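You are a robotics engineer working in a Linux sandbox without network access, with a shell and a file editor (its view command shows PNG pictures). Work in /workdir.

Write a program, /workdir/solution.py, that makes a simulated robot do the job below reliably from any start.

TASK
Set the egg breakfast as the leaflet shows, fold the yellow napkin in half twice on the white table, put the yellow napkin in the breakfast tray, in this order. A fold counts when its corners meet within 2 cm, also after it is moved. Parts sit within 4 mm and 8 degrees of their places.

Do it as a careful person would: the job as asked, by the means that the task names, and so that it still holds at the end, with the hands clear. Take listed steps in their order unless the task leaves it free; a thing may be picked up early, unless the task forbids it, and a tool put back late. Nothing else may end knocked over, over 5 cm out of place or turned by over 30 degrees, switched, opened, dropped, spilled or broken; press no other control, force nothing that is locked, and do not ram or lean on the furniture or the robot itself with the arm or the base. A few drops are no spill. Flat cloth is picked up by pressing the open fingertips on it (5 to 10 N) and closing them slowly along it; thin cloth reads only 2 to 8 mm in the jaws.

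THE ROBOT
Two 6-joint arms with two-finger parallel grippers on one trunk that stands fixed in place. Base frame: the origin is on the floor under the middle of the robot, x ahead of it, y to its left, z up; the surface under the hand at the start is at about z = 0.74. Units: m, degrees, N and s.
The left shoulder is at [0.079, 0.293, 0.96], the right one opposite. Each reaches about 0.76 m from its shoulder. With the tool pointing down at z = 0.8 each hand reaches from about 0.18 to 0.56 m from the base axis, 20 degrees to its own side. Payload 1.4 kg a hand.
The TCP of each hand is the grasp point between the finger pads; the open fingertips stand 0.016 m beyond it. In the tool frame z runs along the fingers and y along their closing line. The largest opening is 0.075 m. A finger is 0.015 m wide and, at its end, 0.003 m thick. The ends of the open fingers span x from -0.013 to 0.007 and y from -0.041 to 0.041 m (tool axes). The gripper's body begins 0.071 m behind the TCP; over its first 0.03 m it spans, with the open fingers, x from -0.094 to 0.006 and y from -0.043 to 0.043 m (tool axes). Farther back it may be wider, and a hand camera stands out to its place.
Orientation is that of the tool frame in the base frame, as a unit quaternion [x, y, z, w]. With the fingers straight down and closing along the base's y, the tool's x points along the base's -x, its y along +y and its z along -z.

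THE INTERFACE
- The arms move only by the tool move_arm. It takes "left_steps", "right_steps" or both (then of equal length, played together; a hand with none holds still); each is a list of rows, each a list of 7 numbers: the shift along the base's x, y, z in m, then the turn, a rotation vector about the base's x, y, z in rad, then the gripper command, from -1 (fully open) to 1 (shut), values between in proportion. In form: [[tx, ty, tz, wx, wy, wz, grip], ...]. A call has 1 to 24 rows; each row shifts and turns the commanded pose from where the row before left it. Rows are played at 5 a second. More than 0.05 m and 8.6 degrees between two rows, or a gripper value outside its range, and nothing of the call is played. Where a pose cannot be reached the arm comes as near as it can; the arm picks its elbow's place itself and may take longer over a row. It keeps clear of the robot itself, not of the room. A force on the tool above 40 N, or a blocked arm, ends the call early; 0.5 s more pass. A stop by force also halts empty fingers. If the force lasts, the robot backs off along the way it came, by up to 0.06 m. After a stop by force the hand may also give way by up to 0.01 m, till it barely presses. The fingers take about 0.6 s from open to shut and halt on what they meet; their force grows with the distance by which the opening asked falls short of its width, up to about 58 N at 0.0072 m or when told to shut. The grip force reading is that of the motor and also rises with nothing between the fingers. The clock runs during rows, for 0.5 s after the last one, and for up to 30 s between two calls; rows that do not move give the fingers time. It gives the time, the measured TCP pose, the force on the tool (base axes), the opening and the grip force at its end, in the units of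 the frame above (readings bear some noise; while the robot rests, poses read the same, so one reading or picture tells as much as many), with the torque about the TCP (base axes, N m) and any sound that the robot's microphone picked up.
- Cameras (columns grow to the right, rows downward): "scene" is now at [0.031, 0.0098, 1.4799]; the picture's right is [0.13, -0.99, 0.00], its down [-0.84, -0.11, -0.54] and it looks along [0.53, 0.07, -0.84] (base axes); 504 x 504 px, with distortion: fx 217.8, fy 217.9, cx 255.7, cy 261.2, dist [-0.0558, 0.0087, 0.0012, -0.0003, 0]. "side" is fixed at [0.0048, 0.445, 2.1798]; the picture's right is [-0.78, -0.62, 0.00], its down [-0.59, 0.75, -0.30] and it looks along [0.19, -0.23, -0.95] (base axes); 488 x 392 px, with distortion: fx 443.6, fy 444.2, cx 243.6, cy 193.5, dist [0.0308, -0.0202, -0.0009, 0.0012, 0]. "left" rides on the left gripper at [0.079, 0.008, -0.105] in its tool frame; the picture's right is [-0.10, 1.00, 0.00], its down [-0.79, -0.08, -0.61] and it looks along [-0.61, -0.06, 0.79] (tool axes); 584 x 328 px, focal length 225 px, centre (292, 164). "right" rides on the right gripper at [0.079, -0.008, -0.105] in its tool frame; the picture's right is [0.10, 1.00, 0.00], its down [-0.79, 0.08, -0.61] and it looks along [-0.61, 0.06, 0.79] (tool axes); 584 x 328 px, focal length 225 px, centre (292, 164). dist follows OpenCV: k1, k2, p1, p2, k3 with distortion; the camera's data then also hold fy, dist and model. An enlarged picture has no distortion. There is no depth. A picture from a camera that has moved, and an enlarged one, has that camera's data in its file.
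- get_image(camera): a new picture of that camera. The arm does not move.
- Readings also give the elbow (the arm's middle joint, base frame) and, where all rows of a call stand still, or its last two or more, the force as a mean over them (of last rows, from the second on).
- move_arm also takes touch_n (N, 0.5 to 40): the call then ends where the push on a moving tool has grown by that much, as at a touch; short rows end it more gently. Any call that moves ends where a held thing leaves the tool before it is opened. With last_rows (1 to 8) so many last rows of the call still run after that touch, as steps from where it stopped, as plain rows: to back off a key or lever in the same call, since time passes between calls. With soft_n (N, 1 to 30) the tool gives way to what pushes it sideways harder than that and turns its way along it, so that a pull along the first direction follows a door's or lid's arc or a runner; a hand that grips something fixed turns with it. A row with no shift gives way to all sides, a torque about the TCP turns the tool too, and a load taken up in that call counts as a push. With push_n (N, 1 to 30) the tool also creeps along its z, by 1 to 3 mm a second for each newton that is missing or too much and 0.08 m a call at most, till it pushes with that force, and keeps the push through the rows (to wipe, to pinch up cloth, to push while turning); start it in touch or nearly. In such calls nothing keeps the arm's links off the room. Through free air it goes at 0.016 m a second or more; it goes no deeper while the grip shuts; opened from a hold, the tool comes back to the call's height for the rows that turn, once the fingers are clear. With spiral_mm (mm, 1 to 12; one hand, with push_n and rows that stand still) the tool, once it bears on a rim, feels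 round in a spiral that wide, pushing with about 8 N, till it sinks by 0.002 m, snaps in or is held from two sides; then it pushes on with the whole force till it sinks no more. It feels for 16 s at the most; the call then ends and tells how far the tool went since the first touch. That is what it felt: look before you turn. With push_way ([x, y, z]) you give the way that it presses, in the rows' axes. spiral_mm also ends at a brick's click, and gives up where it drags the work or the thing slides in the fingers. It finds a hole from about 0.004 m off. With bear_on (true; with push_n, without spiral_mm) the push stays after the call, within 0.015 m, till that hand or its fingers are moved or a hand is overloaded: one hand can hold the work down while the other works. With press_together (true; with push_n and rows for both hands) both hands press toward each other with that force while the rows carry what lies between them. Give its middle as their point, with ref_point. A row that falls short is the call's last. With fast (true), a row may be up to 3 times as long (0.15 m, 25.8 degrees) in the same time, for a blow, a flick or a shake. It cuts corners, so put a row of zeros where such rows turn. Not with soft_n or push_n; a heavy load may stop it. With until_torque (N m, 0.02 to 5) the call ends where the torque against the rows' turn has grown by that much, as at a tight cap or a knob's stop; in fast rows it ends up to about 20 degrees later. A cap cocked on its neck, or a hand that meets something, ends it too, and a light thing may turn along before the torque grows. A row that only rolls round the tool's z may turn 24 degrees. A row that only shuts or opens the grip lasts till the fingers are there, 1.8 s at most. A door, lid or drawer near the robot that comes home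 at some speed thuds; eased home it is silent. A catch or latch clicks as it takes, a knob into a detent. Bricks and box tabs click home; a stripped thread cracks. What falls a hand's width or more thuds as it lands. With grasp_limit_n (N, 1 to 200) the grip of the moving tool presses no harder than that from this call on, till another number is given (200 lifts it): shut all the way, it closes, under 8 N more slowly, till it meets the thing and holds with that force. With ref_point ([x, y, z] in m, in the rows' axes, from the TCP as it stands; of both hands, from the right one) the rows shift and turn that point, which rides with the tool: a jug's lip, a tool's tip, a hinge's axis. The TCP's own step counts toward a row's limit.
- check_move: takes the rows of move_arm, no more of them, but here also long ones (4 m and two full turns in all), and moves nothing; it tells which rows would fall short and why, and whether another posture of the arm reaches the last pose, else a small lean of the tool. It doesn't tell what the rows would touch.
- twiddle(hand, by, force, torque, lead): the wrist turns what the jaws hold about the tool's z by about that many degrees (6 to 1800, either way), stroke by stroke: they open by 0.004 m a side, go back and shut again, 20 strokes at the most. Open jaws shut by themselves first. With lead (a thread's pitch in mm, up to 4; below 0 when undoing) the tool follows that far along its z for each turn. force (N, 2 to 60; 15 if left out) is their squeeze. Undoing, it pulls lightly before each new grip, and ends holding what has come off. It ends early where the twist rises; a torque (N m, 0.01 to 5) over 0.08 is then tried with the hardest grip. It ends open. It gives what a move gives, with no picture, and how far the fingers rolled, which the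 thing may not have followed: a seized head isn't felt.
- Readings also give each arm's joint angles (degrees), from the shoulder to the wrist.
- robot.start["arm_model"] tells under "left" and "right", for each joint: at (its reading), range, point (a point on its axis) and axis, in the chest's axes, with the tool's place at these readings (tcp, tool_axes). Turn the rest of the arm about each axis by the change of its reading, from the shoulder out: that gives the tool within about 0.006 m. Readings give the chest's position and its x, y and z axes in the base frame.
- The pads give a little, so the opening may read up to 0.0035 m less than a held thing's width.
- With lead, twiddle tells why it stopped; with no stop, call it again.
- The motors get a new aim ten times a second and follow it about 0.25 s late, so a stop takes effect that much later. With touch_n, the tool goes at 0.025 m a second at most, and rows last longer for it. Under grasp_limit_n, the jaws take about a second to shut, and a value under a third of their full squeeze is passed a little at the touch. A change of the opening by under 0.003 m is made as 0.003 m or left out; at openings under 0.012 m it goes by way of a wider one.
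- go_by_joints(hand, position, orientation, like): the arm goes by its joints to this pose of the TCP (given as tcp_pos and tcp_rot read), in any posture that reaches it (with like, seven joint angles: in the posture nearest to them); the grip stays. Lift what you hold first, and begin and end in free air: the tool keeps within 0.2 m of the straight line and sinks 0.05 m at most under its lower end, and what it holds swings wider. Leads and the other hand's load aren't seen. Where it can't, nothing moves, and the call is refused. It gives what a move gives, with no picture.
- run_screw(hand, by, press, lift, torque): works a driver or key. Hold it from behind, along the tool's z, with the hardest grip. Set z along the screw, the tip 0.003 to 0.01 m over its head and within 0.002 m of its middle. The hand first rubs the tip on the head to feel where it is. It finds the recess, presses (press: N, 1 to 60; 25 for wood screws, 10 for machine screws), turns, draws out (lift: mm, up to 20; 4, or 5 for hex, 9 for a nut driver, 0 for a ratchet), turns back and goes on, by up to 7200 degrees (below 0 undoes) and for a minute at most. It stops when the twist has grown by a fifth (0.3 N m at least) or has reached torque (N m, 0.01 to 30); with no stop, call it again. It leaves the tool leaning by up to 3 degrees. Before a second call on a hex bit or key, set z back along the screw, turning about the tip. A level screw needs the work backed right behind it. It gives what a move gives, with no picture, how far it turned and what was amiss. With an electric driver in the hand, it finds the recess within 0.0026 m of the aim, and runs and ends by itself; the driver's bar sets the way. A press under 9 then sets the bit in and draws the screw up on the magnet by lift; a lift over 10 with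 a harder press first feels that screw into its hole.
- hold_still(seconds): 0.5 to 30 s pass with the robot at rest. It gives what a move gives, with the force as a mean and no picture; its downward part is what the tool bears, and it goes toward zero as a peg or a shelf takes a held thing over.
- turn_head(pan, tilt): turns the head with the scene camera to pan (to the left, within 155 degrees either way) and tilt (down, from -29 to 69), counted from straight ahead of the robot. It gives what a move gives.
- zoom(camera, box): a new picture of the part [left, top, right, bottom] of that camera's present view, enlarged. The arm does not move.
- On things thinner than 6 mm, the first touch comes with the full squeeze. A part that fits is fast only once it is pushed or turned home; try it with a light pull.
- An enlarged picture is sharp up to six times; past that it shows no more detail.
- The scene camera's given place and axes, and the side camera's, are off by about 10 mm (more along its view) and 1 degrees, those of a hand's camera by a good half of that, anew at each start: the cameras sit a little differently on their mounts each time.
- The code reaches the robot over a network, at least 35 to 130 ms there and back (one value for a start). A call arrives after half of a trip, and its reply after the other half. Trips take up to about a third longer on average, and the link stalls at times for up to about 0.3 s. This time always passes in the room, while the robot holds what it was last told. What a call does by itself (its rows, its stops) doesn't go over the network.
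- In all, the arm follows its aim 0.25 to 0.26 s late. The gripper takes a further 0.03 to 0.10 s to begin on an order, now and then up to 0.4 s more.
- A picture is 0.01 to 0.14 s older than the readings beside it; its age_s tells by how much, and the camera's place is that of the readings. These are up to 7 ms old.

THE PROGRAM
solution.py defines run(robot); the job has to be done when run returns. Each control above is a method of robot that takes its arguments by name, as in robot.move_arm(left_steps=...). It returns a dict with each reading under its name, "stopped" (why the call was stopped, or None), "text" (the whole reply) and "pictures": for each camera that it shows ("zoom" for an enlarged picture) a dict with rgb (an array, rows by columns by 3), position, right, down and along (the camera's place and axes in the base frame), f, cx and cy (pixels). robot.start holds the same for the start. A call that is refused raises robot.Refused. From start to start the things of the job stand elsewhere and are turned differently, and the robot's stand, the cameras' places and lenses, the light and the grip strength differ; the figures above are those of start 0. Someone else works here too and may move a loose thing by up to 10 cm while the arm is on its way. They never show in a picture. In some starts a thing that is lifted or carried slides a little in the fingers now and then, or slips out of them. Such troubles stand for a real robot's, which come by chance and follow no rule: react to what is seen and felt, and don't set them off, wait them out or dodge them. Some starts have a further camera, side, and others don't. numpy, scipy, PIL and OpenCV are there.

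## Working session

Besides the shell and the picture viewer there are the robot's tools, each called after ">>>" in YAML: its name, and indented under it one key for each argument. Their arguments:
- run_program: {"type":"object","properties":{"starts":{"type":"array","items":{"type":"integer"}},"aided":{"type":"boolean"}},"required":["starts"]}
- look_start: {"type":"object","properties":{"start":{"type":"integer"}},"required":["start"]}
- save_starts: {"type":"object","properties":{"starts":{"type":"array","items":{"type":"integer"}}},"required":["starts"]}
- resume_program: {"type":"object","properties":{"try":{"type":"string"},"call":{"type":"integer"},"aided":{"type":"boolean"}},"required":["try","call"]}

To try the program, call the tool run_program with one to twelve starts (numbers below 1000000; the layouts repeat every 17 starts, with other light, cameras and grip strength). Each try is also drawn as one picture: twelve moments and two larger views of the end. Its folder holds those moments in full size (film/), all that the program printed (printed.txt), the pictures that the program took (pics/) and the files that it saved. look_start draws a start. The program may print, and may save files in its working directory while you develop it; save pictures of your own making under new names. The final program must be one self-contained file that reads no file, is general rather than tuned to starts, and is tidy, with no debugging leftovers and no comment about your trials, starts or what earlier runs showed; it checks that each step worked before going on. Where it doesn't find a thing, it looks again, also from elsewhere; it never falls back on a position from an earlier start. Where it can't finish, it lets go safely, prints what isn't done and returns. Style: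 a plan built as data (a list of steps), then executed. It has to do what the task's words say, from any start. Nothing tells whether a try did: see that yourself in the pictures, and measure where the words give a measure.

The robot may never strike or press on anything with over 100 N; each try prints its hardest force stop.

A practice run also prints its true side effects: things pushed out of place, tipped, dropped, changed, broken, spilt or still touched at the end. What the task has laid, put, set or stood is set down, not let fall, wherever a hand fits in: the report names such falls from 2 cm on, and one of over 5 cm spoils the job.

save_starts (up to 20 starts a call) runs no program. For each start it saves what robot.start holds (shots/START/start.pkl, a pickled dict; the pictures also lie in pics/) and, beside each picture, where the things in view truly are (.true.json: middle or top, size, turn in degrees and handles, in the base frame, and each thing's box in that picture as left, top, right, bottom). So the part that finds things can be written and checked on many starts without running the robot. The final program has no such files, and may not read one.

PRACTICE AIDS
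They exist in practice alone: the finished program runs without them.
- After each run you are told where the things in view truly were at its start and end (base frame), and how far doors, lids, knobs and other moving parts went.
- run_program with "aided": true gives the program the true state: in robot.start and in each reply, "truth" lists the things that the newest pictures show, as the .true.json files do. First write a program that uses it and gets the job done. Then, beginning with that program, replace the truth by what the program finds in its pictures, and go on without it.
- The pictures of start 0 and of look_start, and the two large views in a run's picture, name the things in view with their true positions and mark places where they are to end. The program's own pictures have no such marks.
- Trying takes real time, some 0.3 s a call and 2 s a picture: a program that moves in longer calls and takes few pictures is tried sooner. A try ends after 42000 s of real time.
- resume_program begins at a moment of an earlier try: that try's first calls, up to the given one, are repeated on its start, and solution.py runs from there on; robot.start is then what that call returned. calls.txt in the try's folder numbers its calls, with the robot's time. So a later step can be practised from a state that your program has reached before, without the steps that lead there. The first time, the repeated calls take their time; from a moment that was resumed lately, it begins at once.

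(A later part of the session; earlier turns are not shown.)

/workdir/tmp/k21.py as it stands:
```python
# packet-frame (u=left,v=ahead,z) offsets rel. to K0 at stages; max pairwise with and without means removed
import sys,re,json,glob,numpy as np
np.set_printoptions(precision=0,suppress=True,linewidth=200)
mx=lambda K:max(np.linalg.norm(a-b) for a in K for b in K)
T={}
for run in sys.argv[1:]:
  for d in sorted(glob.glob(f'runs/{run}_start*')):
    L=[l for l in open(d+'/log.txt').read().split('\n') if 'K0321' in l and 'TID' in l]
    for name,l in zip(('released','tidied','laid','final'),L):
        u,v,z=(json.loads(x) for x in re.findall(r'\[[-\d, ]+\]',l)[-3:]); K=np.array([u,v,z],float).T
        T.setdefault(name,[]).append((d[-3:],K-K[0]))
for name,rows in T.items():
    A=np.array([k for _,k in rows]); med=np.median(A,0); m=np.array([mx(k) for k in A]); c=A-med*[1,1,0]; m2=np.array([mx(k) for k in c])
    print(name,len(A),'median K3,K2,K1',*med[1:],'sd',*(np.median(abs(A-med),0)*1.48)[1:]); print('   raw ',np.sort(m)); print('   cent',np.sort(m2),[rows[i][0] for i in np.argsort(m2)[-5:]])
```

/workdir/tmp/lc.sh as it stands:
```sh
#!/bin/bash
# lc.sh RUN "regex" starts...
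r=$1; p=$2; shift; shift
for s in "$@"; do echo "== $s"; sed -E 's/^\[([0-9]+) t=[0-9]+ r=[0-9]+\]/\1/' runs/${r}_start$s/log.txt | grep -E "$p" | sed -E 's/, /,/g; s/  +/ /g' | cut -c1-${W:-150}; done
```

View /workdir/tmp/m.png

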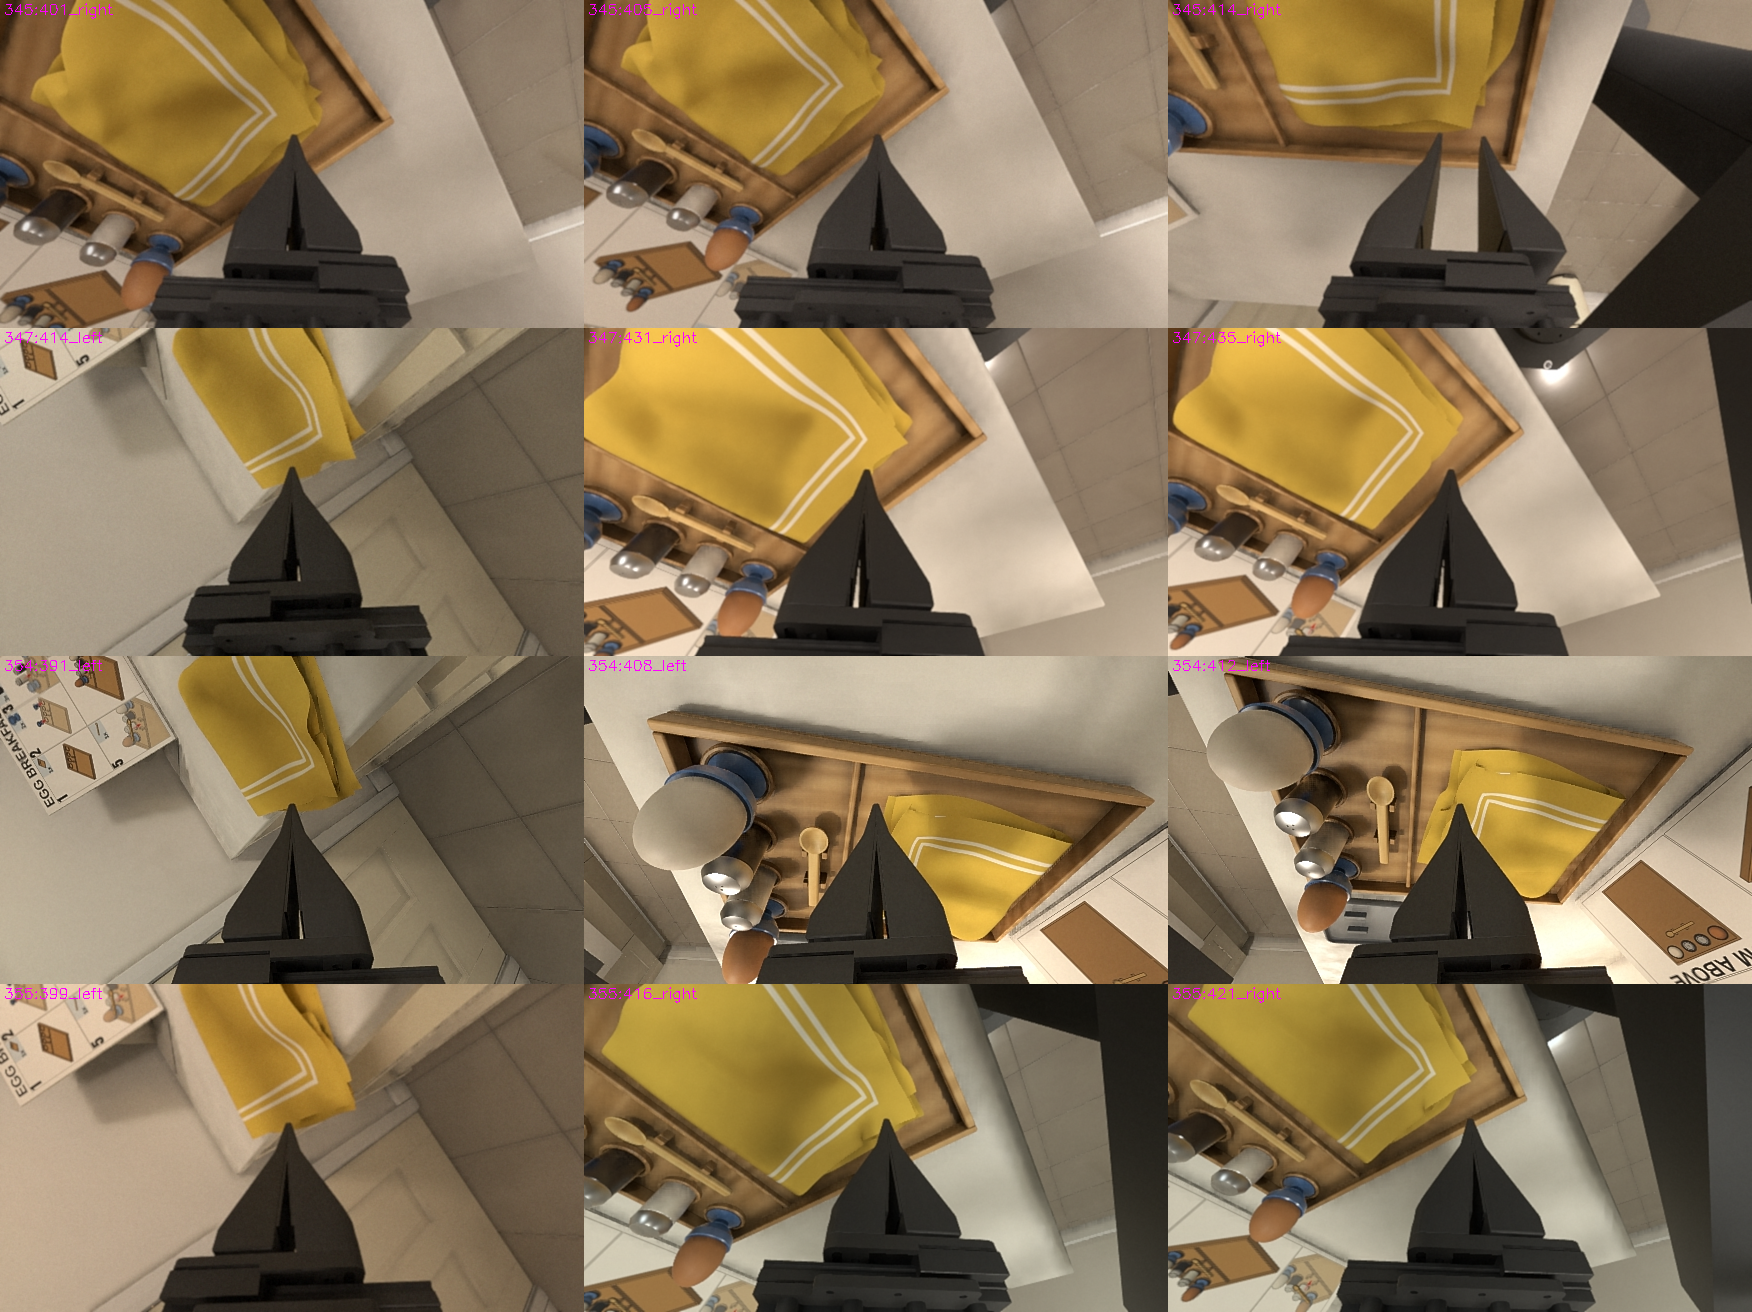

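```bash
cd /workdir && awk '/def take\(self/,/key\(0.006, 0.04, 1/' src/p9c*.py; cat src/p9a*.py
```

```text
    def take(self, find, bite):
        """Takes the cloth with the left hand by the third of the corners that `find` gives.  Returns where they all lay then."""
        for _ in range(3):
            corners = on_table(find())
            with suppress(Trouble):
                corner = self.present(corners[2], unit(corners[2] - corners[3]), bite)
                if self.grip(corner, bite):
                    return corners + corner - corners[2]
        raise Trouble('the napkin cannot be gripped')

    # ---- the first fold

    def fold_once(self):
        """Hangs the napkin from its near corners, lays its free half out towards the robot, and brings the held half back on it."""
        corner, other = self.take(self.bring, SHEET)[2:]
        other = self.corner(None, other, (-X, -Y), 0.08)
        along, hold = unit(corner - other), flat(fingertips(self.left.pose) - corner)
        insets, tail = {self.left: -hold @ along}, hold @ np.cross(along, Z)
        self.raise_hem(other, insets[self.left])
        insets[self.right] = self.straddle(other)
        Drape(self, insets, tail).fold()
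        corners = self.strip()
        left, ahead = map(unit, sides(corners))
        Corner(self, corners[2], unit(ahead - left)).tidy()
        Corner(self, corners[3], unit(ahead + left)).tidy()

    def raise_hem(self, corner, inset):
        """Lifts the left hand until the near hem rises steeply from its other corner."""
        arm, start = self.left, fingertips(self.left.pose)
        way = corner + (max(self.width, self.length) - inset) * self.SAIL - start
        self.hands.glide([{arm: (start + [across, across, up] * way, slanted(-48, 27 + 28 * up), (15, 20, 25))}
                          for across, up in ((0.06, 0.25), (0.4, 0.7), (1, 1))], 0.09, rest=2)
        self.insist(arm)

    def straddle(self, corner):
        """Grips the rising hem with the right hand, and returns about how far from its corner."""
        arm, opening, wish = self.right, 0.07, slanted(heading(self.SAIL) / DEG + 3, 36, 0)
        for up in np.array([42, 58, 74]) * MM:
            self.cell.park(arm)
            corner = self.corner(None, corner, (level(-140 * DEG),), 0.06)
            point = corner + np.array([8.2, 29.5, 33]) * MM + (up - 45 * MM) * self.SAIL + 13 * MM * wish[:, 2]
            T = self.hands.posture(arm, point, wish, (10, 10, 8), [-0.05 * wish[:, 2]], opening=opening)
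            before = shifted(T, -0.05 * T[:3, 2])
            with suppress(Trouble):
                self.cell.travel({arm: before}, {arm: opening})
                self.body.settle({arm: before}, 1.5 * MM, 2)
                self.body.move({arm: arm.line(T, 0.05)}, rest=1, free=False)
                self.body.play({arm: [arm.aim] * 6}, {arm: [0.05, 0.03, 0.015, 0]}, grasp_limit_n=200)
                if self.holds(arm):
                    return up - 5 * MM
                self.body.grip(arm, opening, 2)
                self.body.move({arm: arm.line(before, 0.06)}, free=False)
        raise Trouble("the napkin's second corner cannot be gripped")

    # ---- the second fold

    def fold_again(self):
        """Turns the strip's left end over, swinging it away from the robot on its way down, and lays it on the right end."""
        arm, spot = self.left, on_table(self.strip()[3] + 0.045 * X + 0.03 * Y, STRIP.thickness)

        def wish(ahead, turned):
            return rot((36 + 109 * turned) * DEG * ahead) @ slanted(-45, 0), (15, 20, 25)

        touched, q = self.hands.probe(arm, spot, *wish(X, 1))
        corner, other = self.take(self.strip, STRIP)[2:]
        other = self.corner(None, other, (-X, -Y), 0.06)
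        along, start = unit(corner - other), on_table(fingertips(arm.pose))
        ahead = np.cross(along, Z)
        hold = (start - corner) @ ahead * ahead - (start - corner) @ along * along
        span = norm(other + hold - start)
        self.belief.feel(arm, touched, Z, spot[2], q)

        def key(back, height, turned, on=0.0):
            return {arm: (other + hold + (back - 7 * MM) * along + height * Z + on * ahead, *wish(ahead, turned))}

        other = other + 2 * MM * ahead - 5 * MM * along
        self.hands.glide([key(0.97 * span, 0.04, 0.1), key(0.78 * span, 0.112, 0.3, 0.01), key(0.48 * span, 0.168, 0.55, 0.02),
                          key(0.089, 0.149, 0.68, 0.034), key(0.052, 0.11, 0.8, 0.04), key(0.032, 0.09, 0.9, 0.023),
                          key(0.02, 0.074, 0.95, 0.011)], 0.085, rest=1)
        self.insist(arm)
        other = self.corner(arm, other, (-ahead, -along), 0.045, 3 * MM)
        self.hands.glide([key(0.006, 0.04, 1, 0.002)], 0.06, rest=1)

# ---------------------------------------------------------------- seeing the napkin and the table's edges

class Outline:
    """The napkin's silhouette in a picture, laid on the level plane at some height over the table.

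    Its points are `open` where nothing borders on them that might hide more of the napkin.
    """
    STRIPES = 26.7, 37.2  # mm from the hems

    def __init__(self, picture, white, height):
        mask = (is_yellow(picture.channels - white) & (picture.blocked == 0)).astype(np.uint8)
        mask = cv2.morphologyEx(mask, cv2.MORPH_OPEN, np.ones((2, 2)))
        mask = cv2.morphologyEx(mask, cv2.MORPH_CLOSE, np.ones((9, 9)))
        contours = cv2.findContours(mask, cv2.RETR_EXTERNAL, cv2.CHAIN_APPROX_NONE)[0]
        least = 150 + 0.05 * max(map(cv2.contourArea, contours), default=0)
        contours = [contour[:, 0] for contour in contours if cv2.contourArea(contour) > least]
        if not contours:
            raise Trouble('the napkin is not to be seen')
        self.picture, self.pixels = picture, np.vstack(contours) - 0.5
        self.points = picture.onto(self.pixels, TABLE + height)
        self.open = picture.shows(self.pixels[:, None] + 4 * np.array([[1, 0], [0, 1], [-1, 0], [0, -1]]), 0).all(1)

    def around(self, point, reach):
        return np.linalg.norm(self.points[:, :2] - point[:2], axis=1) < reach

    def outermost(self, among, way):
        """The point, among some, that lies farthest in a direction."""
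        index = np.where(among, self.points @ way, -np.inf).argmax()
        if not (among & self.open)[index]:
            raise Trouble("the napkin's hem is not to be seen")
        return self.points[index]

    def corner(self, near, ways, reach):
        """The corner that bounds all layers in two directions, within reach of where it is expected."""
        tip = self.outermost(self.around(near, reach), sum(ways))
        offsets = self.points[self.around(tip, 14 * MM)] - tip
        if (offsets @ sum(ways)).max() > 0:
            raise Trouble("the napkin's corner is not where it should be")
        return tip + sum((offsets @ way).max() * way for way in ways)

    def hem_end(self, corner, way, outward):
        """Where the hem ends that runs from a corner about that way, judged by as much of it as is seen."""
        points, along = [corner], unit(way)
        for share in np.arange(0.3, 1, 0.08):
            offsets = self.points - corner - share * way
            with suppress(Trouble):
                points.append(self.outermost((np.abs(offsets @ along) < 6 * MM) & (np.abs(offsets @ outward) < 0.06 * share + 0.01), outward))
        offsets = np.array(points[-5:]) - corner
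        return corner + way + outward * (np.polyval(np.polyfit(offsets @ along, offsets @ outward, 1), norm(way)) if len(points) > 2 else 0)

    def square(self, yaw=0.0):
        """The corners of a rectangular outline, anticlockwise from the one on the far right when facing about yaw."""
        (x, y), _, angle = cv2.minAreaRect(self.points[:, :2].astype(np.float32))
        yaw += wrap(4 * (angle * DEG - yaw)) / 4
        ways = [level(yaw + k * np.pi / 2) for k in range(-1, 4)]
        return np.array([self.corner(np.array([x, y]), pair, 1.0) for pair in zip(ways, ways[1:])])

    def top_corner(self, tip, inward):
        """The top layer's corner near a tip of the outline, and the ways along its hems, both told by where its stripes bend."""
        steps, depth, fits = np.arange(-14, 71) * MM, np.minimum(*np.meshgrid(np.arange(50), np.arange(50))), []
        pattern = detail(sum(np.exp(-((depth - middle) / 2.5) ** 2) for middle in self.STRIPES))[16:38, 16:38]
        for turn in np.arange(-24, 25, 4):
            ways = np.array([rot((turn + side) * DEG * Z) @ inward for side in (45, -45)])
            points = lattice(tip + steps[:, None] * ways[0], steps[:, None] * ways[1]).reshape(len(steps), -1, 3)
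            pixels = self.picture.project(points)
            pale = np.clip(detail(sample(self.picture.channels, pixels) @ [0, -1, 1]), -0.3, 0.3) * self.picture.shows(pixels)
            scores = cv2.matchTemplate(pale[16:, 16:], pattern, cv2.TM_CCORR_NORMED) - 0.2 * (turn / 24) ** 2
            fits.append((scores.max(), points[np.unravel_index(scores.argmax(), scores.shape)], ways))
        score, corner, ways = max(fits, key=first)
        if score < 0.5:
            raise Trouble("the napkin's stripes are not to be seen")
        return corner, ways

    def shortfalls(self, tip, inward):
        """For both hems at a corner: how far the top layer falls short of the rest, a spot on their edge, and the way in from it."""
        corner, ways = self.top_corner(tip, inward)
        offsets, found = self.points[self.open & self.around(tip, 0.05)] - corner, []
        for way, along in (ways, ways[::-1]):
            out, on = -offsets @ way, offsets @ along
            lack = (out - 0.15 * np.maximum(on, 0))[on < 0.025].max(initial=0)
            place = max(on[out > 0.6 * lack].min(initial=0.025), 0) + 7 * MM
            found.append((lack, corner + place * along - out[np.abs(on - place) < 3 * MM].max(initial=0) * way, way))
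        return found

    def in_tool(self, T, depth):
        """The outline in the frame of a tool at T, laid on the plane that lies so far along the fingers."""
        eye = apply(inv(T), self.picture.eye)
        rays = np.c_[(self.pixels - self.picture.centre) / self.picture.f, np.ones(len(self.pixels))]
        rays = rays @ (inv(T) @ self.picture.pose)[:3, :3].T
        return eye + rays * (depth - eye[2]) / rays[:, 2:]


def detail(image):
    image = image.astype(np.float32)
    return image - cv2.GaussianBlur(image, (0, 0), 4)


def sides(corners):
    """The ways along a rectangle's near hem to the left and along its left hem away from the robot, at full length."""
    return (corners[1] + corners[2] - corners[0] - corners[3]) / 2, (corners[0] + corners[1] - corners[2] - corners[3]) / 2


def table_edge(picture, white, start, way, along):
    """How far along `way` the white table ends, looking from the line that runs `along` from a point on it."""
    steps = np.arange(-0.02, 0.25, 0.5 * MM)
    points = lattice(start + np.linspace(0, 1, 80)[:, None] * along, steps[:, None] * way)
    pixels = picture.project(points).reshape(80, -1, 2)
    tint = cv2.GaussianBlur(sample(picture.channels, pixels) - white, (0, 0), 2)
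    drop = (tint[:, :-8, 0] - tint[:, 8:, 0]) * picture.shows(pixels[:, 8:]) * (tint[:, :-8, 1] < 0.3) * (tint[:, 8:, 1] < 0.4)
    drop = np.clip(drop, -0.4, 0.4).mean(0)
    begin = np.argmax(drop >= min(0.12, drop.max()))
    return float(start @ way + steps[4 + begin + drop[begin:begin + 16].argmax()])
```

```bash
cd /workdir && cat src/p9b*.py; python3 tmp/k21.py 041; python3 tmp/k17.py 041
```

```text
# ---------------------------------------------------------------- moves for handling cloth

END = np.array([1, 0, 16]) * MM
END_CORNERS = np.array([[6, 0, 16], [-5, 0, 16], [-13, 0, 8]]) * MM


def flat(v):
    return np.asarray(v) * [1, 1, 0]


def on_table(point, height=0.0):
    return flat(point) + (TABLE + height) * Z


def fingertips(T):
    return apply(T, END)


def slanted(yaw, pitch, roll=-90):
    """A tool rotation that points to a heading and that far below level, by default with one finger over the other (degrees)."""
    return pointing(yaw * DEG, (90 - pitch) * DEG) @ rot(roll * DEG * Z)


def opened(T, opening):
    """The pose in which the lower finger stays where it is at T when the shut hand opens."""
    return shifted(T, np.sign(T[2, 1]) * T[:3, 1] * opening / 2)


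def leading(T, gap, normal):
    """The fingertips' corner that first meets a face with this normal; at an upright face, that of the lower finger."""
    corners = lattice(END_CORNERS, np.outer([gap / 2, gap / 2 + 3 * MM, -gap / 2, -gap / 2 - 3 * MM], Y))
    if normal[2] == 0:
        corners = corners[apply(T, corners)[:, 2] < fingertips(T)[2]]
    return corners[(apply(T, corners) @ normal).argmin()]


def against(T, gap, normal, offset):
    """The pose, shifted along the normal, in which the fingertips just meet the plane with that normal and offset."""
    return shifted(T, (offset - apply(T, leading(T, gap, normal)) @ normal) * normal)


def through(keys, speed):
    """For each arm a path that eases its fingertips through its key poses, in step with the other's."""
    tips = {arm: [T @ pose(END) for T in poses] for arm, poses in keys.items()}
    lengths = np.max([[max(norm((B - A)[:3, 3]), 0.14 * norm(rotvec(B @ inv(A)))) for A, B in zip(poses, poses[1:])]
                      for poses in tips.values()], axis=0)
    marks = np.r_[0, np.cumsum(lengths + 1e-6)]
    places = np.interp(eased(marks[-1], speed) * marks[-1], marks, np.arange(len(marks))) * (1 - 1e-9)
    return {arm: [blend(poses[int(u)], poses[int(u) + 1], u % 1) @ pose(-END) for u in places] for arm, poses in tips.items()}


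class Hands:
    """Moves of the fingertips, in which the wrists give way as far as reach and room demand."""
    TURNS = np.array([v for v in lattice(*(np.outer([0, 1, -1], axis) for axis in (X, Y, Z))) if 0 < np.abs(v).sum() < 3])

    def __init__(self, cell):
        self.cell, self.body = cell, cell.body

    def crowding(self, arm, T, opening=4 * MM, others=(), room=8 * MM):
        """The cost of a pose for coming near the joints' limits, the robot's body, the things or the other arm."""
        lacks = [(7 * DEG - arm.margin(T)) / (1.5 * DEG), (12 * MM - arm.guard(T)) / (3 * MM),
                 (room - self.cell.clearance(arm, T, opening, touching=True)) / (2 * MM),
                 (42 * MM - self.cell.apart({**dict(others), arm: T}, opening)) / (8 * MM)]
        return (np.maximum(lacks, 0) ** 2).sum()

    def posture(self, arm, point, wish, leeway=(15, 15, 15), also=(), start=None, **needs):
        """The pose with the fingertips at a point that keeps nearest to a wished rotation.

        The leeway is in degrees about the tool's axes.  The pose has to be possible `also` when shifted by some offsets.
        """
        def cost(x):
            T = held_at(point, wish @ rot(x), END)
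            return ((x / np.radians(leeway)) ** 2).sum() + sum(self.crowding(arm, shifted(T, by), **needs) for by in (0, *also))

        starts = [np.zeros(3)] + ([] if start is None else [rotvec(wish.T @ start[:3, :3])])
        best, x = min(((cost(x), x) for x in starts), key=first)
        turns, step = unit(self.TURNS), 12 * DEG
        while step > DEG and best > 0:
            for k, turn in enumerate(turns):
                value = cost(x + step * turn)
                if value < best - 1e-3:
                    best, x, turns = value, x + step * turn, np.roll(turns, -k, 0)
                    break
            else:
                step /= 2
        return held_at(point, wish @ rot(x), END)

    def glide(self, keys, speed, rest=0, opening=4 * MM):
        """Takes fingertips through keys, each of which gives some arms a point, a wished rotation and its leeway."""
        poses = {arm: [arm.target] for arm in keys[0]}
        for key in keys:
            for arm, wanted in key.items():
                latest = {other: path[-1] for other, path in poses.items()}
                poses[arm].append(self.posture(arm, *wanted, start=latest[arm], others=latest, opening=opening))
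        if self.body.move(through(poses, speed), rest=rest, free=False)['stopped']:
            raise Trouble('a hand has met something')

    def draw(self, ways, speed=0.05):
        """Takes each of some hands through offsets from where it is, without turning it."""
        keys = [{arm: (fingertips(arm.target) + by, arm.target[:3, :3]) for arm, by in zip(ways, offsets)}
                for offsets in zip(*ways.values())]
        self.glide(keys, speed, opening=max(arm.opening for arm in ways))

    def open(self, arms, opening):
        """Opens hands by raising the upper finger."""
        self.body.move({arm: [opened(arm.target, share * opening) for share in (0.5, 1, 1)] for arm in arms},
                       {arm: [opening] for arm in arms}, free=False)

    def touch(self, arm, T, normal, offset, force=5, margin=0.0):
        """Feels, near the pose T and from a margin before it, for a face of the table.  Returns the tool's spot that meets it."""
        T, push, share = against(T, arm.opening, normal, offset), -force * normal, 0
        for depth in np.arange(MM - margin, 20 * MM, 8 * MM):
            path = arm.line(shifted(T, -depth * normal), 0.035)
            shares = [share] * len(path) + ([1, 1] if share else [0.33, 0.66, 1, 1, 1])
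            self.body.move({arm: path}, rest=len(shares) - len(path), free=False, pushes=np.outer(shares, push))
            unhindered, share = arm.true(arm.goal + arm.give(arm.goal, push), arm.errors), 1
            if (fingertips(arm.pose) - fingertips(unhindered)) @ normal > 4.5 * MM:
                return leading(arm.pose, arm.opening, normal)
        raise Trouble('the table is not to be felt')

    def probe(self, arm, point, wish, leeway):
        """Feels for the top at a point, in about the wished posture.  Returns the tool's spot and the motor angles at the touch."""
        T = self.posture(arm, point, wish, leeway, [0.07 * Z], room=14 * MM)
        self.cell.travel({arm: shifted(T, 0.07 * Z)}, {arm: 0})
        self.body.move({arm: arm.line(shifted(T, 0.03 * Z), 0.07)}, rest=1)
        touched = self.touch(arm, T, Z, point[2], 4, 12 * MM), arm.q
        self.body.move({arm: arm.line(shifted(T, 0.07 * Z), 0.07, arm.pose)}, free=False)
        return touched

    def press(self, arm, T, force):
        """Lowers the fingertips from above a pose until they press on what lies there.  Returns the tool's spot that does."""
        low = shifted(T, 0.025 * Z)
        self.body.move({arm: arm.line(low, 0.07)}, rest=1)
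        self.body.settle({arm: low}, 1.5 * MM, 2)
        return self.touch(arm, T, Z, fingertips(T)[2], force)

    def rise(self, arm, height=0.06):
        self.body.move({arm: arm.line(shifted(arm.pose, height * Z), 0.06, arm.pose)}, free=False)

    def stroke(self, arm, keys, force):
        """Presses the shut fingertips on cloth and slides them through key poses.  Returns how far they have gone."""
        height = fingertips(keys[0])[2]
        self.cell.travel({arm: shifted(keys[0], 0.065 * Z)}, {arm: 0})
        self.cell.belief.feel(arm, self.press(arm, keys[0], 5), Z, height)
        start = fingertips(arm.pose)
        path = [against(shifted(T, start - fingertips(keys[0])), 0, Z, height) for T in through({arm: keys}, 0.06)[arm]]
        steps = flat(np.diff([start, *map(fingertips, path)], axis=0))
        pushes = force * (0.25 * steps / np.maximum(np.linalg.norm(steps, axis=1, keepdims=True), MM) - Z)
        self.body.move({arm: path}, rest=2, free=False, pushes=pushes)
        end = fingertips(arm.pose)
        top = self.posture(arm, end + 0.055 * Z, keys[-1][:3, :3])
        self.body.move({arm: [held_at(end + 0.055 * share * Z, blend(keys[-1], top, share ** 2)[:3, :3], END)
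                              for share in (0.02, 0.08, 0.2, 0.45, 0.8, 1)]}, free=False)
        return flat(end - start)

    def drag(self, arm, points, wish, leeway, force):
        """Draws cloth along with the shut fingers, through points on its top.  Returns how far they have gone."""
        needs = dict(also=[0.06 * Z + 0.012 * unit(flat(points[-1] - arm.base))], room=12 * MM)
        start = self.posture(arm, points[0], wish, leeway, **needs)
        end = self.posture(arm, points[-1], start[:3, :3], **needs)
        start = self.posture(arm, points[0], end[:3, :3], **needs)
        points = [*points[:-1], points[-1] + 2 * MM * unit(points[-1] - points[-2])]
        keys = [held_at(point, blend(start, end, k / (len(points) - 1))[:3, :3], END) for k, point in enumerate(points)]
        return self.stroke(arm, keys, force)

    def wheel(self, arm, point, pivot, angle):
        """Turns cloth about a pivot, with the shut fingers pressed on a point of its top and turning along."""
        shares, options = np.linspace(0, 1, 7), []
        points = [np.minimum(pivot + rot(share * angle * Z) @ (point - pivot), [2, self.cell.left - 0.03, 2]) for share in shares]
        for swing in (0, 15, -15, 30):
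            middle = heading(points[3] - arm.base) + swing * DEG
            keys = [self.posture(arm, point, pointing(middle + (share - 0.5) * angle), (8, 25, 1), [0.05 * Z], room=12 * MM)
                    for point, share in zip(points, shares)]
            options.append((sum(self.crowding(arm, T, room=12 * MM) + 3 * (1 + T[2, 2]) for T in keys), keys))
            if options[-1][0] < 2:
                break
        self.stroke(arm, min(options, key=first)[1], 4.5)
released 12 median K3,K2,K1 [ 0. 11.  1.] [ 2. 14.  1.] [10.  2.  5.] sd [6. 7. 0.] [3. 4. 3.] [5. 5. 7.]
   raw  [ 9. 16. 17. 18. 19. 20. 21. 21. 22. 24. 25. 32.]
   cent [10. 10. 12. 12. 12. 14. 14. 16. 17. 19. 20. 29.] ['334', '343', '339', '336', '341']
tidied 12 median K3,K2,K1 [1. 8. 1.] [ 2. 13.  1.] [10.  4.  2.] sd [6. 7. 1.] [4. 5. 1.] [3. 8. 3.]
   raw  [11. 12. 13. 16. 18. 19. 19. 20. 21. 21. 21. 24.]
   cent [ 9. 10. 11. 13. 13. 13. 13. 15. 16. 17. 19. 19.] ['338', '339', '332', '336', '341']
laid 11 median K3,K2,K1 [1. 5. 3.] [ 6. 10.  7.] [12.  3.  4.] sd [4. 7. 4.] [6. 7. 4.] [3. 7. 4.]
   raw  [14. 15. 16. 17. 18. 21. 22. 22. 24. 24. 27.]
   cent [ 8. 11. 13. 14. 15. 15. 16. 17. 17. 18. 21.] ['337', '334', '338', '332', '336']
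final 11 median K3,K2,K1 [0. 5. 1.] [ 2. 13.  2.] [9. 3. 2.] sd [3. 6. 1.] [4. 7. 1.] [4. 7. 1.]
   raw  [12. 13. 14. 16. 16. 16. 16. 22. 22. 22. 29.]
   cent [ 8.  9. 12. 12. 13. 13. 14. 15. 15. 22. 24.] ['334', '338', '335', '332', '336']
332  R 35,-35,16    33,-6,26     16,-12,14    14,-6,10     1,3          | L 38,-19,11    21,2,21      13,1,1       7,2,1        -1,0        
333  R 27,-45,19    15,-5,11     10,-8,1      10,-7,1      0,0          | L 29,-18,13    12,-1,20     7,-1,9       6,0,1        -1,0        
334  R 35,-28,7     32,-8,22     17,-4,6      11,0,0       -2,-1        | L 34,-17,15    19,0,23      9,-5,14      7,-2,6       1,2         
335  R 31,-34,18    17,3,19      8,-4,1       8,-6,1       -1,-3        | L 33,-17,14    17,-4,21     13,-5,1      10,-5,1      1,3         
336  R 28,-31,19    8,0,15       -1,-1,0      -1,-1,0      -1,-1        | L 29,-18,12    14,-1,19     -3,-3,2      -4,-2,1      0,1         
337  R 32,-38,16    31,-7,24     5,-20,14     5,-14,10     0,0          | L 33,-20,14    15,2,23      8,0,6        8,2,1        0,2         
338  R 34,-31,2     25,7,7       14,3,-8      7,6,-2       -10,-4       | L 30,-24,12    15,-3,22     4,-7,1       4,-7,1       3,4         
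339  R 26,-47,15    12,3,21      -4,-11,1     -3,-7,1      0,-2         | L 29,-19,13    14,-5,20     9,-5,7       9,-4,8       1,2         
340  R 29,-36,19    19,-5,24     1,-16,2      0,-8,1       -1,-1        | L 29,-21,13    14,2,24      -1,-4,6      -2,-4,0      0,2         
341  R 40,-53,6     29,-17,4     23,-14,-4    24,-13,-5    -20,-4       | L 35,-16,12    17,2,21      14,1,2       6,-1,1       1,3         
342  R 34,-27,17    27,-3,23     18,-2,6      10,0,0       0,-1         | L 36,-22,10    23,-1,19     13,-4,9      8,-3,3       0,1         
343  R 28,-37,19    17,4,23      11,0,4       11,1,4       0,1          | L 35,-19,12    18,1,21      10,0,1       5,0,2        0,0         
R mean [ 32. -37.  14.] [22. -3. 18.] [10. -7.  3.] [ 8. -5.  2.] [-3. -1. -1.] sd [4. 8. 6.] [8. 6. 7.] [8. 7. 6.] [7. 6. 4.] [6. 2. 2.]
L mean [ 33. -19.  13.] [17. -1. 21.] [ 8. -3.  5.] [ 5. -2.  2.] [0. 2. 0.] sd [3. 2. 1.] [3. 2. 2.] [5. 3. 4.] [4. 3. 2.] [1. 1. 0.]
```

```bash
cd /workdir && cat src/x_tidy.py; W=170 tmp/lc.sh 041 "short|draw|tidy|smooth" 332 333 341 343; ls tmp/*.py | tr '\n' ' '
```

```text
def watch_tidy(robot,c,F):
    tidy,smooth,short,draw,hover=Corner.tidy,Corner.smooth,Corner.shortfalls,Corner.draw_on,Corner.hover
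    def stack(s):
        K=corners(robot); ws=[rot(a*DEG*Z)@s.inward for a in (45,-45)]; order=[i for i in (0,3,2,1) if norm(flat(K[i]-s.tip))<.07]
        if order==[2,1]: order=[1,2]
        P=K[order]; return 'K%s u %s v %s z %s max %d'%(''.join(map(str,order)),*(I((P-s.tip0)@w) for w in ws),I(P[:,2]-TABLE-s.floor),max([0]+I([norm(a-b) for a,b in itertools.combinations(P,2)])))
    def guard(f,name):
        def h(s,*a,**k):
            try: return f(s,*a,**k)
            except Trouble as e: robot.say('TROUBLE',name,e); raise
        return h
    def ti(s,*a):
        s.tip0=s.tip; robot.say('TIDY',s.arm.side,'span',I(s.SPAN),stack(s)); tidy(s,*a); robot.say('TIDIED',stack(s))
    def sh(s): r=short(s); robot.say('  short',I([x[0] for x in r]),stack(s)); return r
    def dr(s,hem,lack,spot,way):
        H=F.hands; rise,press=H.rise,H.press
        def p(arm,T,f):
            r=press(arm,T,f); c.belief.look(arm); robot.say('  pressed',hem,'gap',mm(arm.gap),'off',I((fingertips(arm.pose)-fingertips(T))@way),'z',I(fingertips(arm.pose)[2]-TABLE),stack(s)); return r
        def r(arm,*a): c.belief.look(arm); robot.say('  squeezed gap',mm(arm.gap),stack(s)); rise(arm)
        H.rise,H.press=r,p
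        try: draw(s,hem,lack,spot,way)
        finally: H.rise,H.press=rise,press
    Corner.tidy,Corner.shortfalls,Corner.draw_on,Corner.smooth=ti,guard(sh,'short'),guard(dr,'draw'),guard(smooth,'smooth')
    return stack
== 332
98 short [13,0] K12 u [-5,8] v [-5,-5] z [0,1] max 13
100 short [13,0] K12 u [-5,8] v [-5,-5] z [0,1] max 13
108 short [9,0] K12 u [-1,8] v [-4,-4] z [0,1] max 9
110 short [9,0] K12 u [-1,8] v [-4,-4] z [0,1] max 9
117 short [8,0] K12 u [1,9] v [-4,-4] z [0,1] max 8
119 short [8,0] K12 u [1,9] v [-4,-4] z [0,1] max 8
126 short [5,0] K12 u [4,10] v [-3,-4] z [0,1] max 6
133 short [8,8] K03 u [3,12] v [-4,13] z [0,12] max 23
135 short [7,11] K03 u [3,12] v [-4,13] z [0,12] max 23
143 short [6,7] K03 u [3,12] v [-1,13] z [0,12] max 21
145 short [8,5] K03 u [3,12] v [-1,13] z [0,12] max 21
152 short [7,5] K03 u [4,12] v [0,14] z [0,10] max 19
154 short [8,5] K03 u [4,12] v [0,14] z [0,10] max 19
163 short [5,6] K03 u [7,13] v [-1,13] z [0,10] max 18
214 short [6,0] K0321 u [5,4,6,18] v [-5,13,9,-4] z [0,0,6,10] max 24
216 short [7,0] K0321 u [5,4,6,18] v [-5,13,9,-4] z [0,0,6,10] max 24
223 short [9,0] K0321 u [8,7,10,21] v [-6,11,7,-6] z [0,0,4,8] max 23
225 short [8,0] K0321 u [8,7,10,21] v [-6,11,7,-6] z [0,0,4,8] max 23
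234 short [8,0] K0321 u [10,10,13,24] v [-6,11,7,-6] z [0,0,3,8] max 23
236 short [7,0] K0321 u [10,10,13,24] v [-6,11,7,-6] z [0,0,3,8] max 23
244 short [8,0] K0321 u [13,12,15,27] v [-6,11,7,-6] z [0,0,2,6] max 23
246 short [9,0] K0321 u [13,12,15,27] v [-6,11,7,-6] z [0,0,2,6] max 23
305 short [18,0] K0321 u [1,1,8,22] v [-4,14,8,-5] z [0,0,4,2] max 28
307 short [16,0] K0321 u [1,1,8,22] v [-4,14,8,-5] z [0,0,4,2] max 28
314 short [8,0] K0321 u [8,0,7,21] v [-3,15,8,-5] z [0,0,4,2] max 29
== 333
109 short [8,0] K12 u [-1,5] v [-2,-2] z [0,1] max 6
111 short [8,0] K12 u [-1,5] v [-2,-2] z [0,1] max 6
118 short [9,0] K12 u [2,8] v [-3,-2] z [0,1] max 6
120 short [8,0] K12 u [2,8] v [-3,-2] z [0,1] max 6
127 short [6,0] K12 u [3,9] v [-3,-3] z [0,1] max 6
136 short [9,5] K03 u [4,11] v [-4,6] z [0,1] max 13
138 short [7,9] K03 u [4,11] v [-4,6] z [0,1] max 13
145 short [7,6] K03 u [5,13] v [-3,6] z [0,1] max 13
147 short [7,6] K03 u [5,13] v [-3,6] z [0,1] max 13
155 short [6,5] K03 u [6,13] v [-3,6] z [0,1] max 12
207 short [26,5] K0321 u [3,3,13,16] v [-2,12,10,5] z [0,1,2,5] max 16
209 short [6,7] K0321 u [3,3,13,16] v [-2,12,10,5] z [0,1,2,5] max 16
210 short [6,7] K0321 u [3,3,13,16] v [-2,12,10,5] z [0,1,2,5] max 16
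212 short [9,7] K0321 u [3,3,13,16] v [-2,12,10,5] z [0,1,2,5] max 16
221 short [8,0] K0321 u [1,0,11,14] v [1,7,4,4] z [0,1,3,4] max 14
223 short [7,0] K0321 u [1,0,11,14] v [1,7,4,4] z [0,1,3,4] max 14
230 short [5,0] K0321 u [3,3,12,13] v [0,5,4,4] z [0,0,2,7] max 13
284 short [6,0] K0321 u [-3,-2,6,10] v [-4,-1,3,3] z [0,0,1,7] max 16
== 341
119 short [17,0] K12 u [1,15] v [-4,-4] z [0,2] max 14
121 short [16,0] K12 u [1,15] v [-4,-4] z [0,2] max 14
130 short [10,0] K12 u [7,15] v [-2,-2] z [0,1] max 8
132 short [9,0] K12 u [7,15] v [-2,-2] z [0,1] max 8
140 short [7,0] K12 u [8,15] v [-1,-2] z [0,0] max 6
142 short [7,0] K12 u [8,15] v [-1,-2] z [0,0] max 6
149 short [6,0] K12 u [10,17] v [-1,-2] z [0,0] max 6
151 short [7,0] K12 u [10,17] v [-1,-2] z [0,0] max 6
163 short [15,20] K03 u [1,15] v [-7,17] z [8,3] max 28
165 TROUBLE short the napkin's hem is not to be seen
165 TROUBLE draw the napkin's hem is not to be seen
221 short [0,19] K0321 u [2,12,-2,0] v [-6,22,25,24] z [6,2,4,4] max 31
223 short [0,18] K0321 u [2,12,-2,0] v [-6,22,25,24] z [6,2,4,4] max 31
230 short [0,2] K0321 u [4,13,-2,3] v [3,18,23,18] z [1,1,1,1] max 21
281 short [5,6] K0321 u [-2,5,-4,2] v [0,14,16,11] z [2,3,4,4] max 16
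== 343
105 short [9,0] K12 u [-7,2] v [-2,-2] z [0,1] max 9
107 short [10,0] K12 u [-7,2] v [-2,-2] z [0,1] max 9
114 short [9,0] K12 u [-3,3] v [-2,-1] z [0,1] max 6
116 short [7,0] K12 u [-3,3] v [-2,-1] z [0,1] max 6
123 short [7,0] K12 u [-1,5] v [-1,0] z [0,2] max 6
125 short [7,0] K12 u [-1,5] v [-1,0] z [0,2] max 6
132 short [6,0] K12 u [1,6] v [0,0] z [0,2] max 5
139 short [2,6] K03 u [3,2] v [-5,6] z [0,4] max 12
200 short [2,0] K0321 u [3,5,3,14] v [-4,7,9,0] z [0,1,1,13] max 18
254 short [0,19] K032 u [-1,-2,-6] v [-7,10,17] z [0,4,5] max 26
256 short [0,19] K032 u [-1,-2,-6] v [-7,10,17] z [0,4,5] max 26
265 short [0,5] K032 u [1,-1,-7] v [-2,6,6] z [0,0,2] max 11
tmp/a.py tmp/b.py tmp/bat.py tmp/bat2.py tmp/bat3.py tmp/c.py tmp/cal.py tmp/cal1.py tmp/cal2.py tmp/cal3.py tmp/cal4.py tmp/cap.py tmp/cor.py tmp/cv.py tmp/cz.py tmp/d8.py tmp/e1.py tmp/e2.py tmp/e3.py tmp/ed.py tmp/ed1.py tmp/edit1.py tmp/edit2.py tmp/eo.py tmp/ext.py tmp/ext2.py tmp/fake.py tmp/fake2.py tmp/fakec.py tmp/fakep.py tmp/feas.py tmp/feas2.py tmp/feas3.py tmp/final_042.py tmp/fine.py tmp/fing.py tmp/ft.py tmp/ft2.py tmp/ft3.py tmp/ft4.py tmp/g.py tmp/g2.py tmp/g3.py tmp/geo.py tmp/guard.py tmp/guard2.py tmp/guard3.py tmp/h.py tmp/ih.py tmp/jl.py tmp/jl2.py tmp/jl3.py tmp/jl4.py tmp/jl5.py tmp/jl6.py tmp/jl7.py tmp/judge.py tmp/k.py tmp/k10.py tmp/k11.py tmp/k12.py tmp/k13.py tmp/k14.py tmp/k15.py tmp/k16.py tmp/k17.py tmp/k18.py tmp/k19.py tmp/k2.py tmp/k20.py tmp/k21.py tmp/k22.py tmp/k3.py tmp/k4.py tmp/k5.py tmp/k6.py tmp/k7.py tmp/k8.py tmp/k9.py tmp/kin_in.py tmp/kp.py tmp/lab.py tmp/late.py tmp/mv.py tmp/ov.py tmp/ov2.py tmp/p8_ctx12.py tmp/path.py tmp/pl.py tmp/pl2.py tmp/plt.py tmp/pp.py tmp/pv.py tmp/pw.py tmp/pz.py tmp/s1.py tmp/s2.py tmp/s3.py tmp/s4.py tmp/sf.py tmp/sf2.py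 tmp/sm.py tmp/sp.py tmp/st1.py tmp/st2.py tmp/st3.py tmp/st4.py tmp/stg.py tmp/sv.py tmp/sv2.py tmp/t_bite.py tmp/t_cal.py tmp/t_cal2.py tmp/t_cal3.py tmp/t_cal4.py tmp/t_pitch.py tmp/tab.py tmp/tb.py tmp/tb2.py tmp/tc.py tmp/td.py tmp/td2.py tmp/td3.py tmp/td4.py tmp/td5.py tmp/td6.py tmp/td7.py tmp/te.py tmp/tf.py tmp/tf2.py tmp/tf3.py tmp/tf4.py tmp/tg.py tmp/th.py tmp/ti.py tmp/tl.py tmp/tr.py tmp/ts.py tmp/tw.py tmp/um.py tmp/used.py tmp/v.py tmp/v1.py tmp/v10.py tmp/v2.py tmp/v3.py tmp/v4.py tmp/v5.py tmp/v6.py tmp/v7.py tmp/v8.py tmp/v9.py tmp/ws.py tmp/z.py tmp/zz.py 
```

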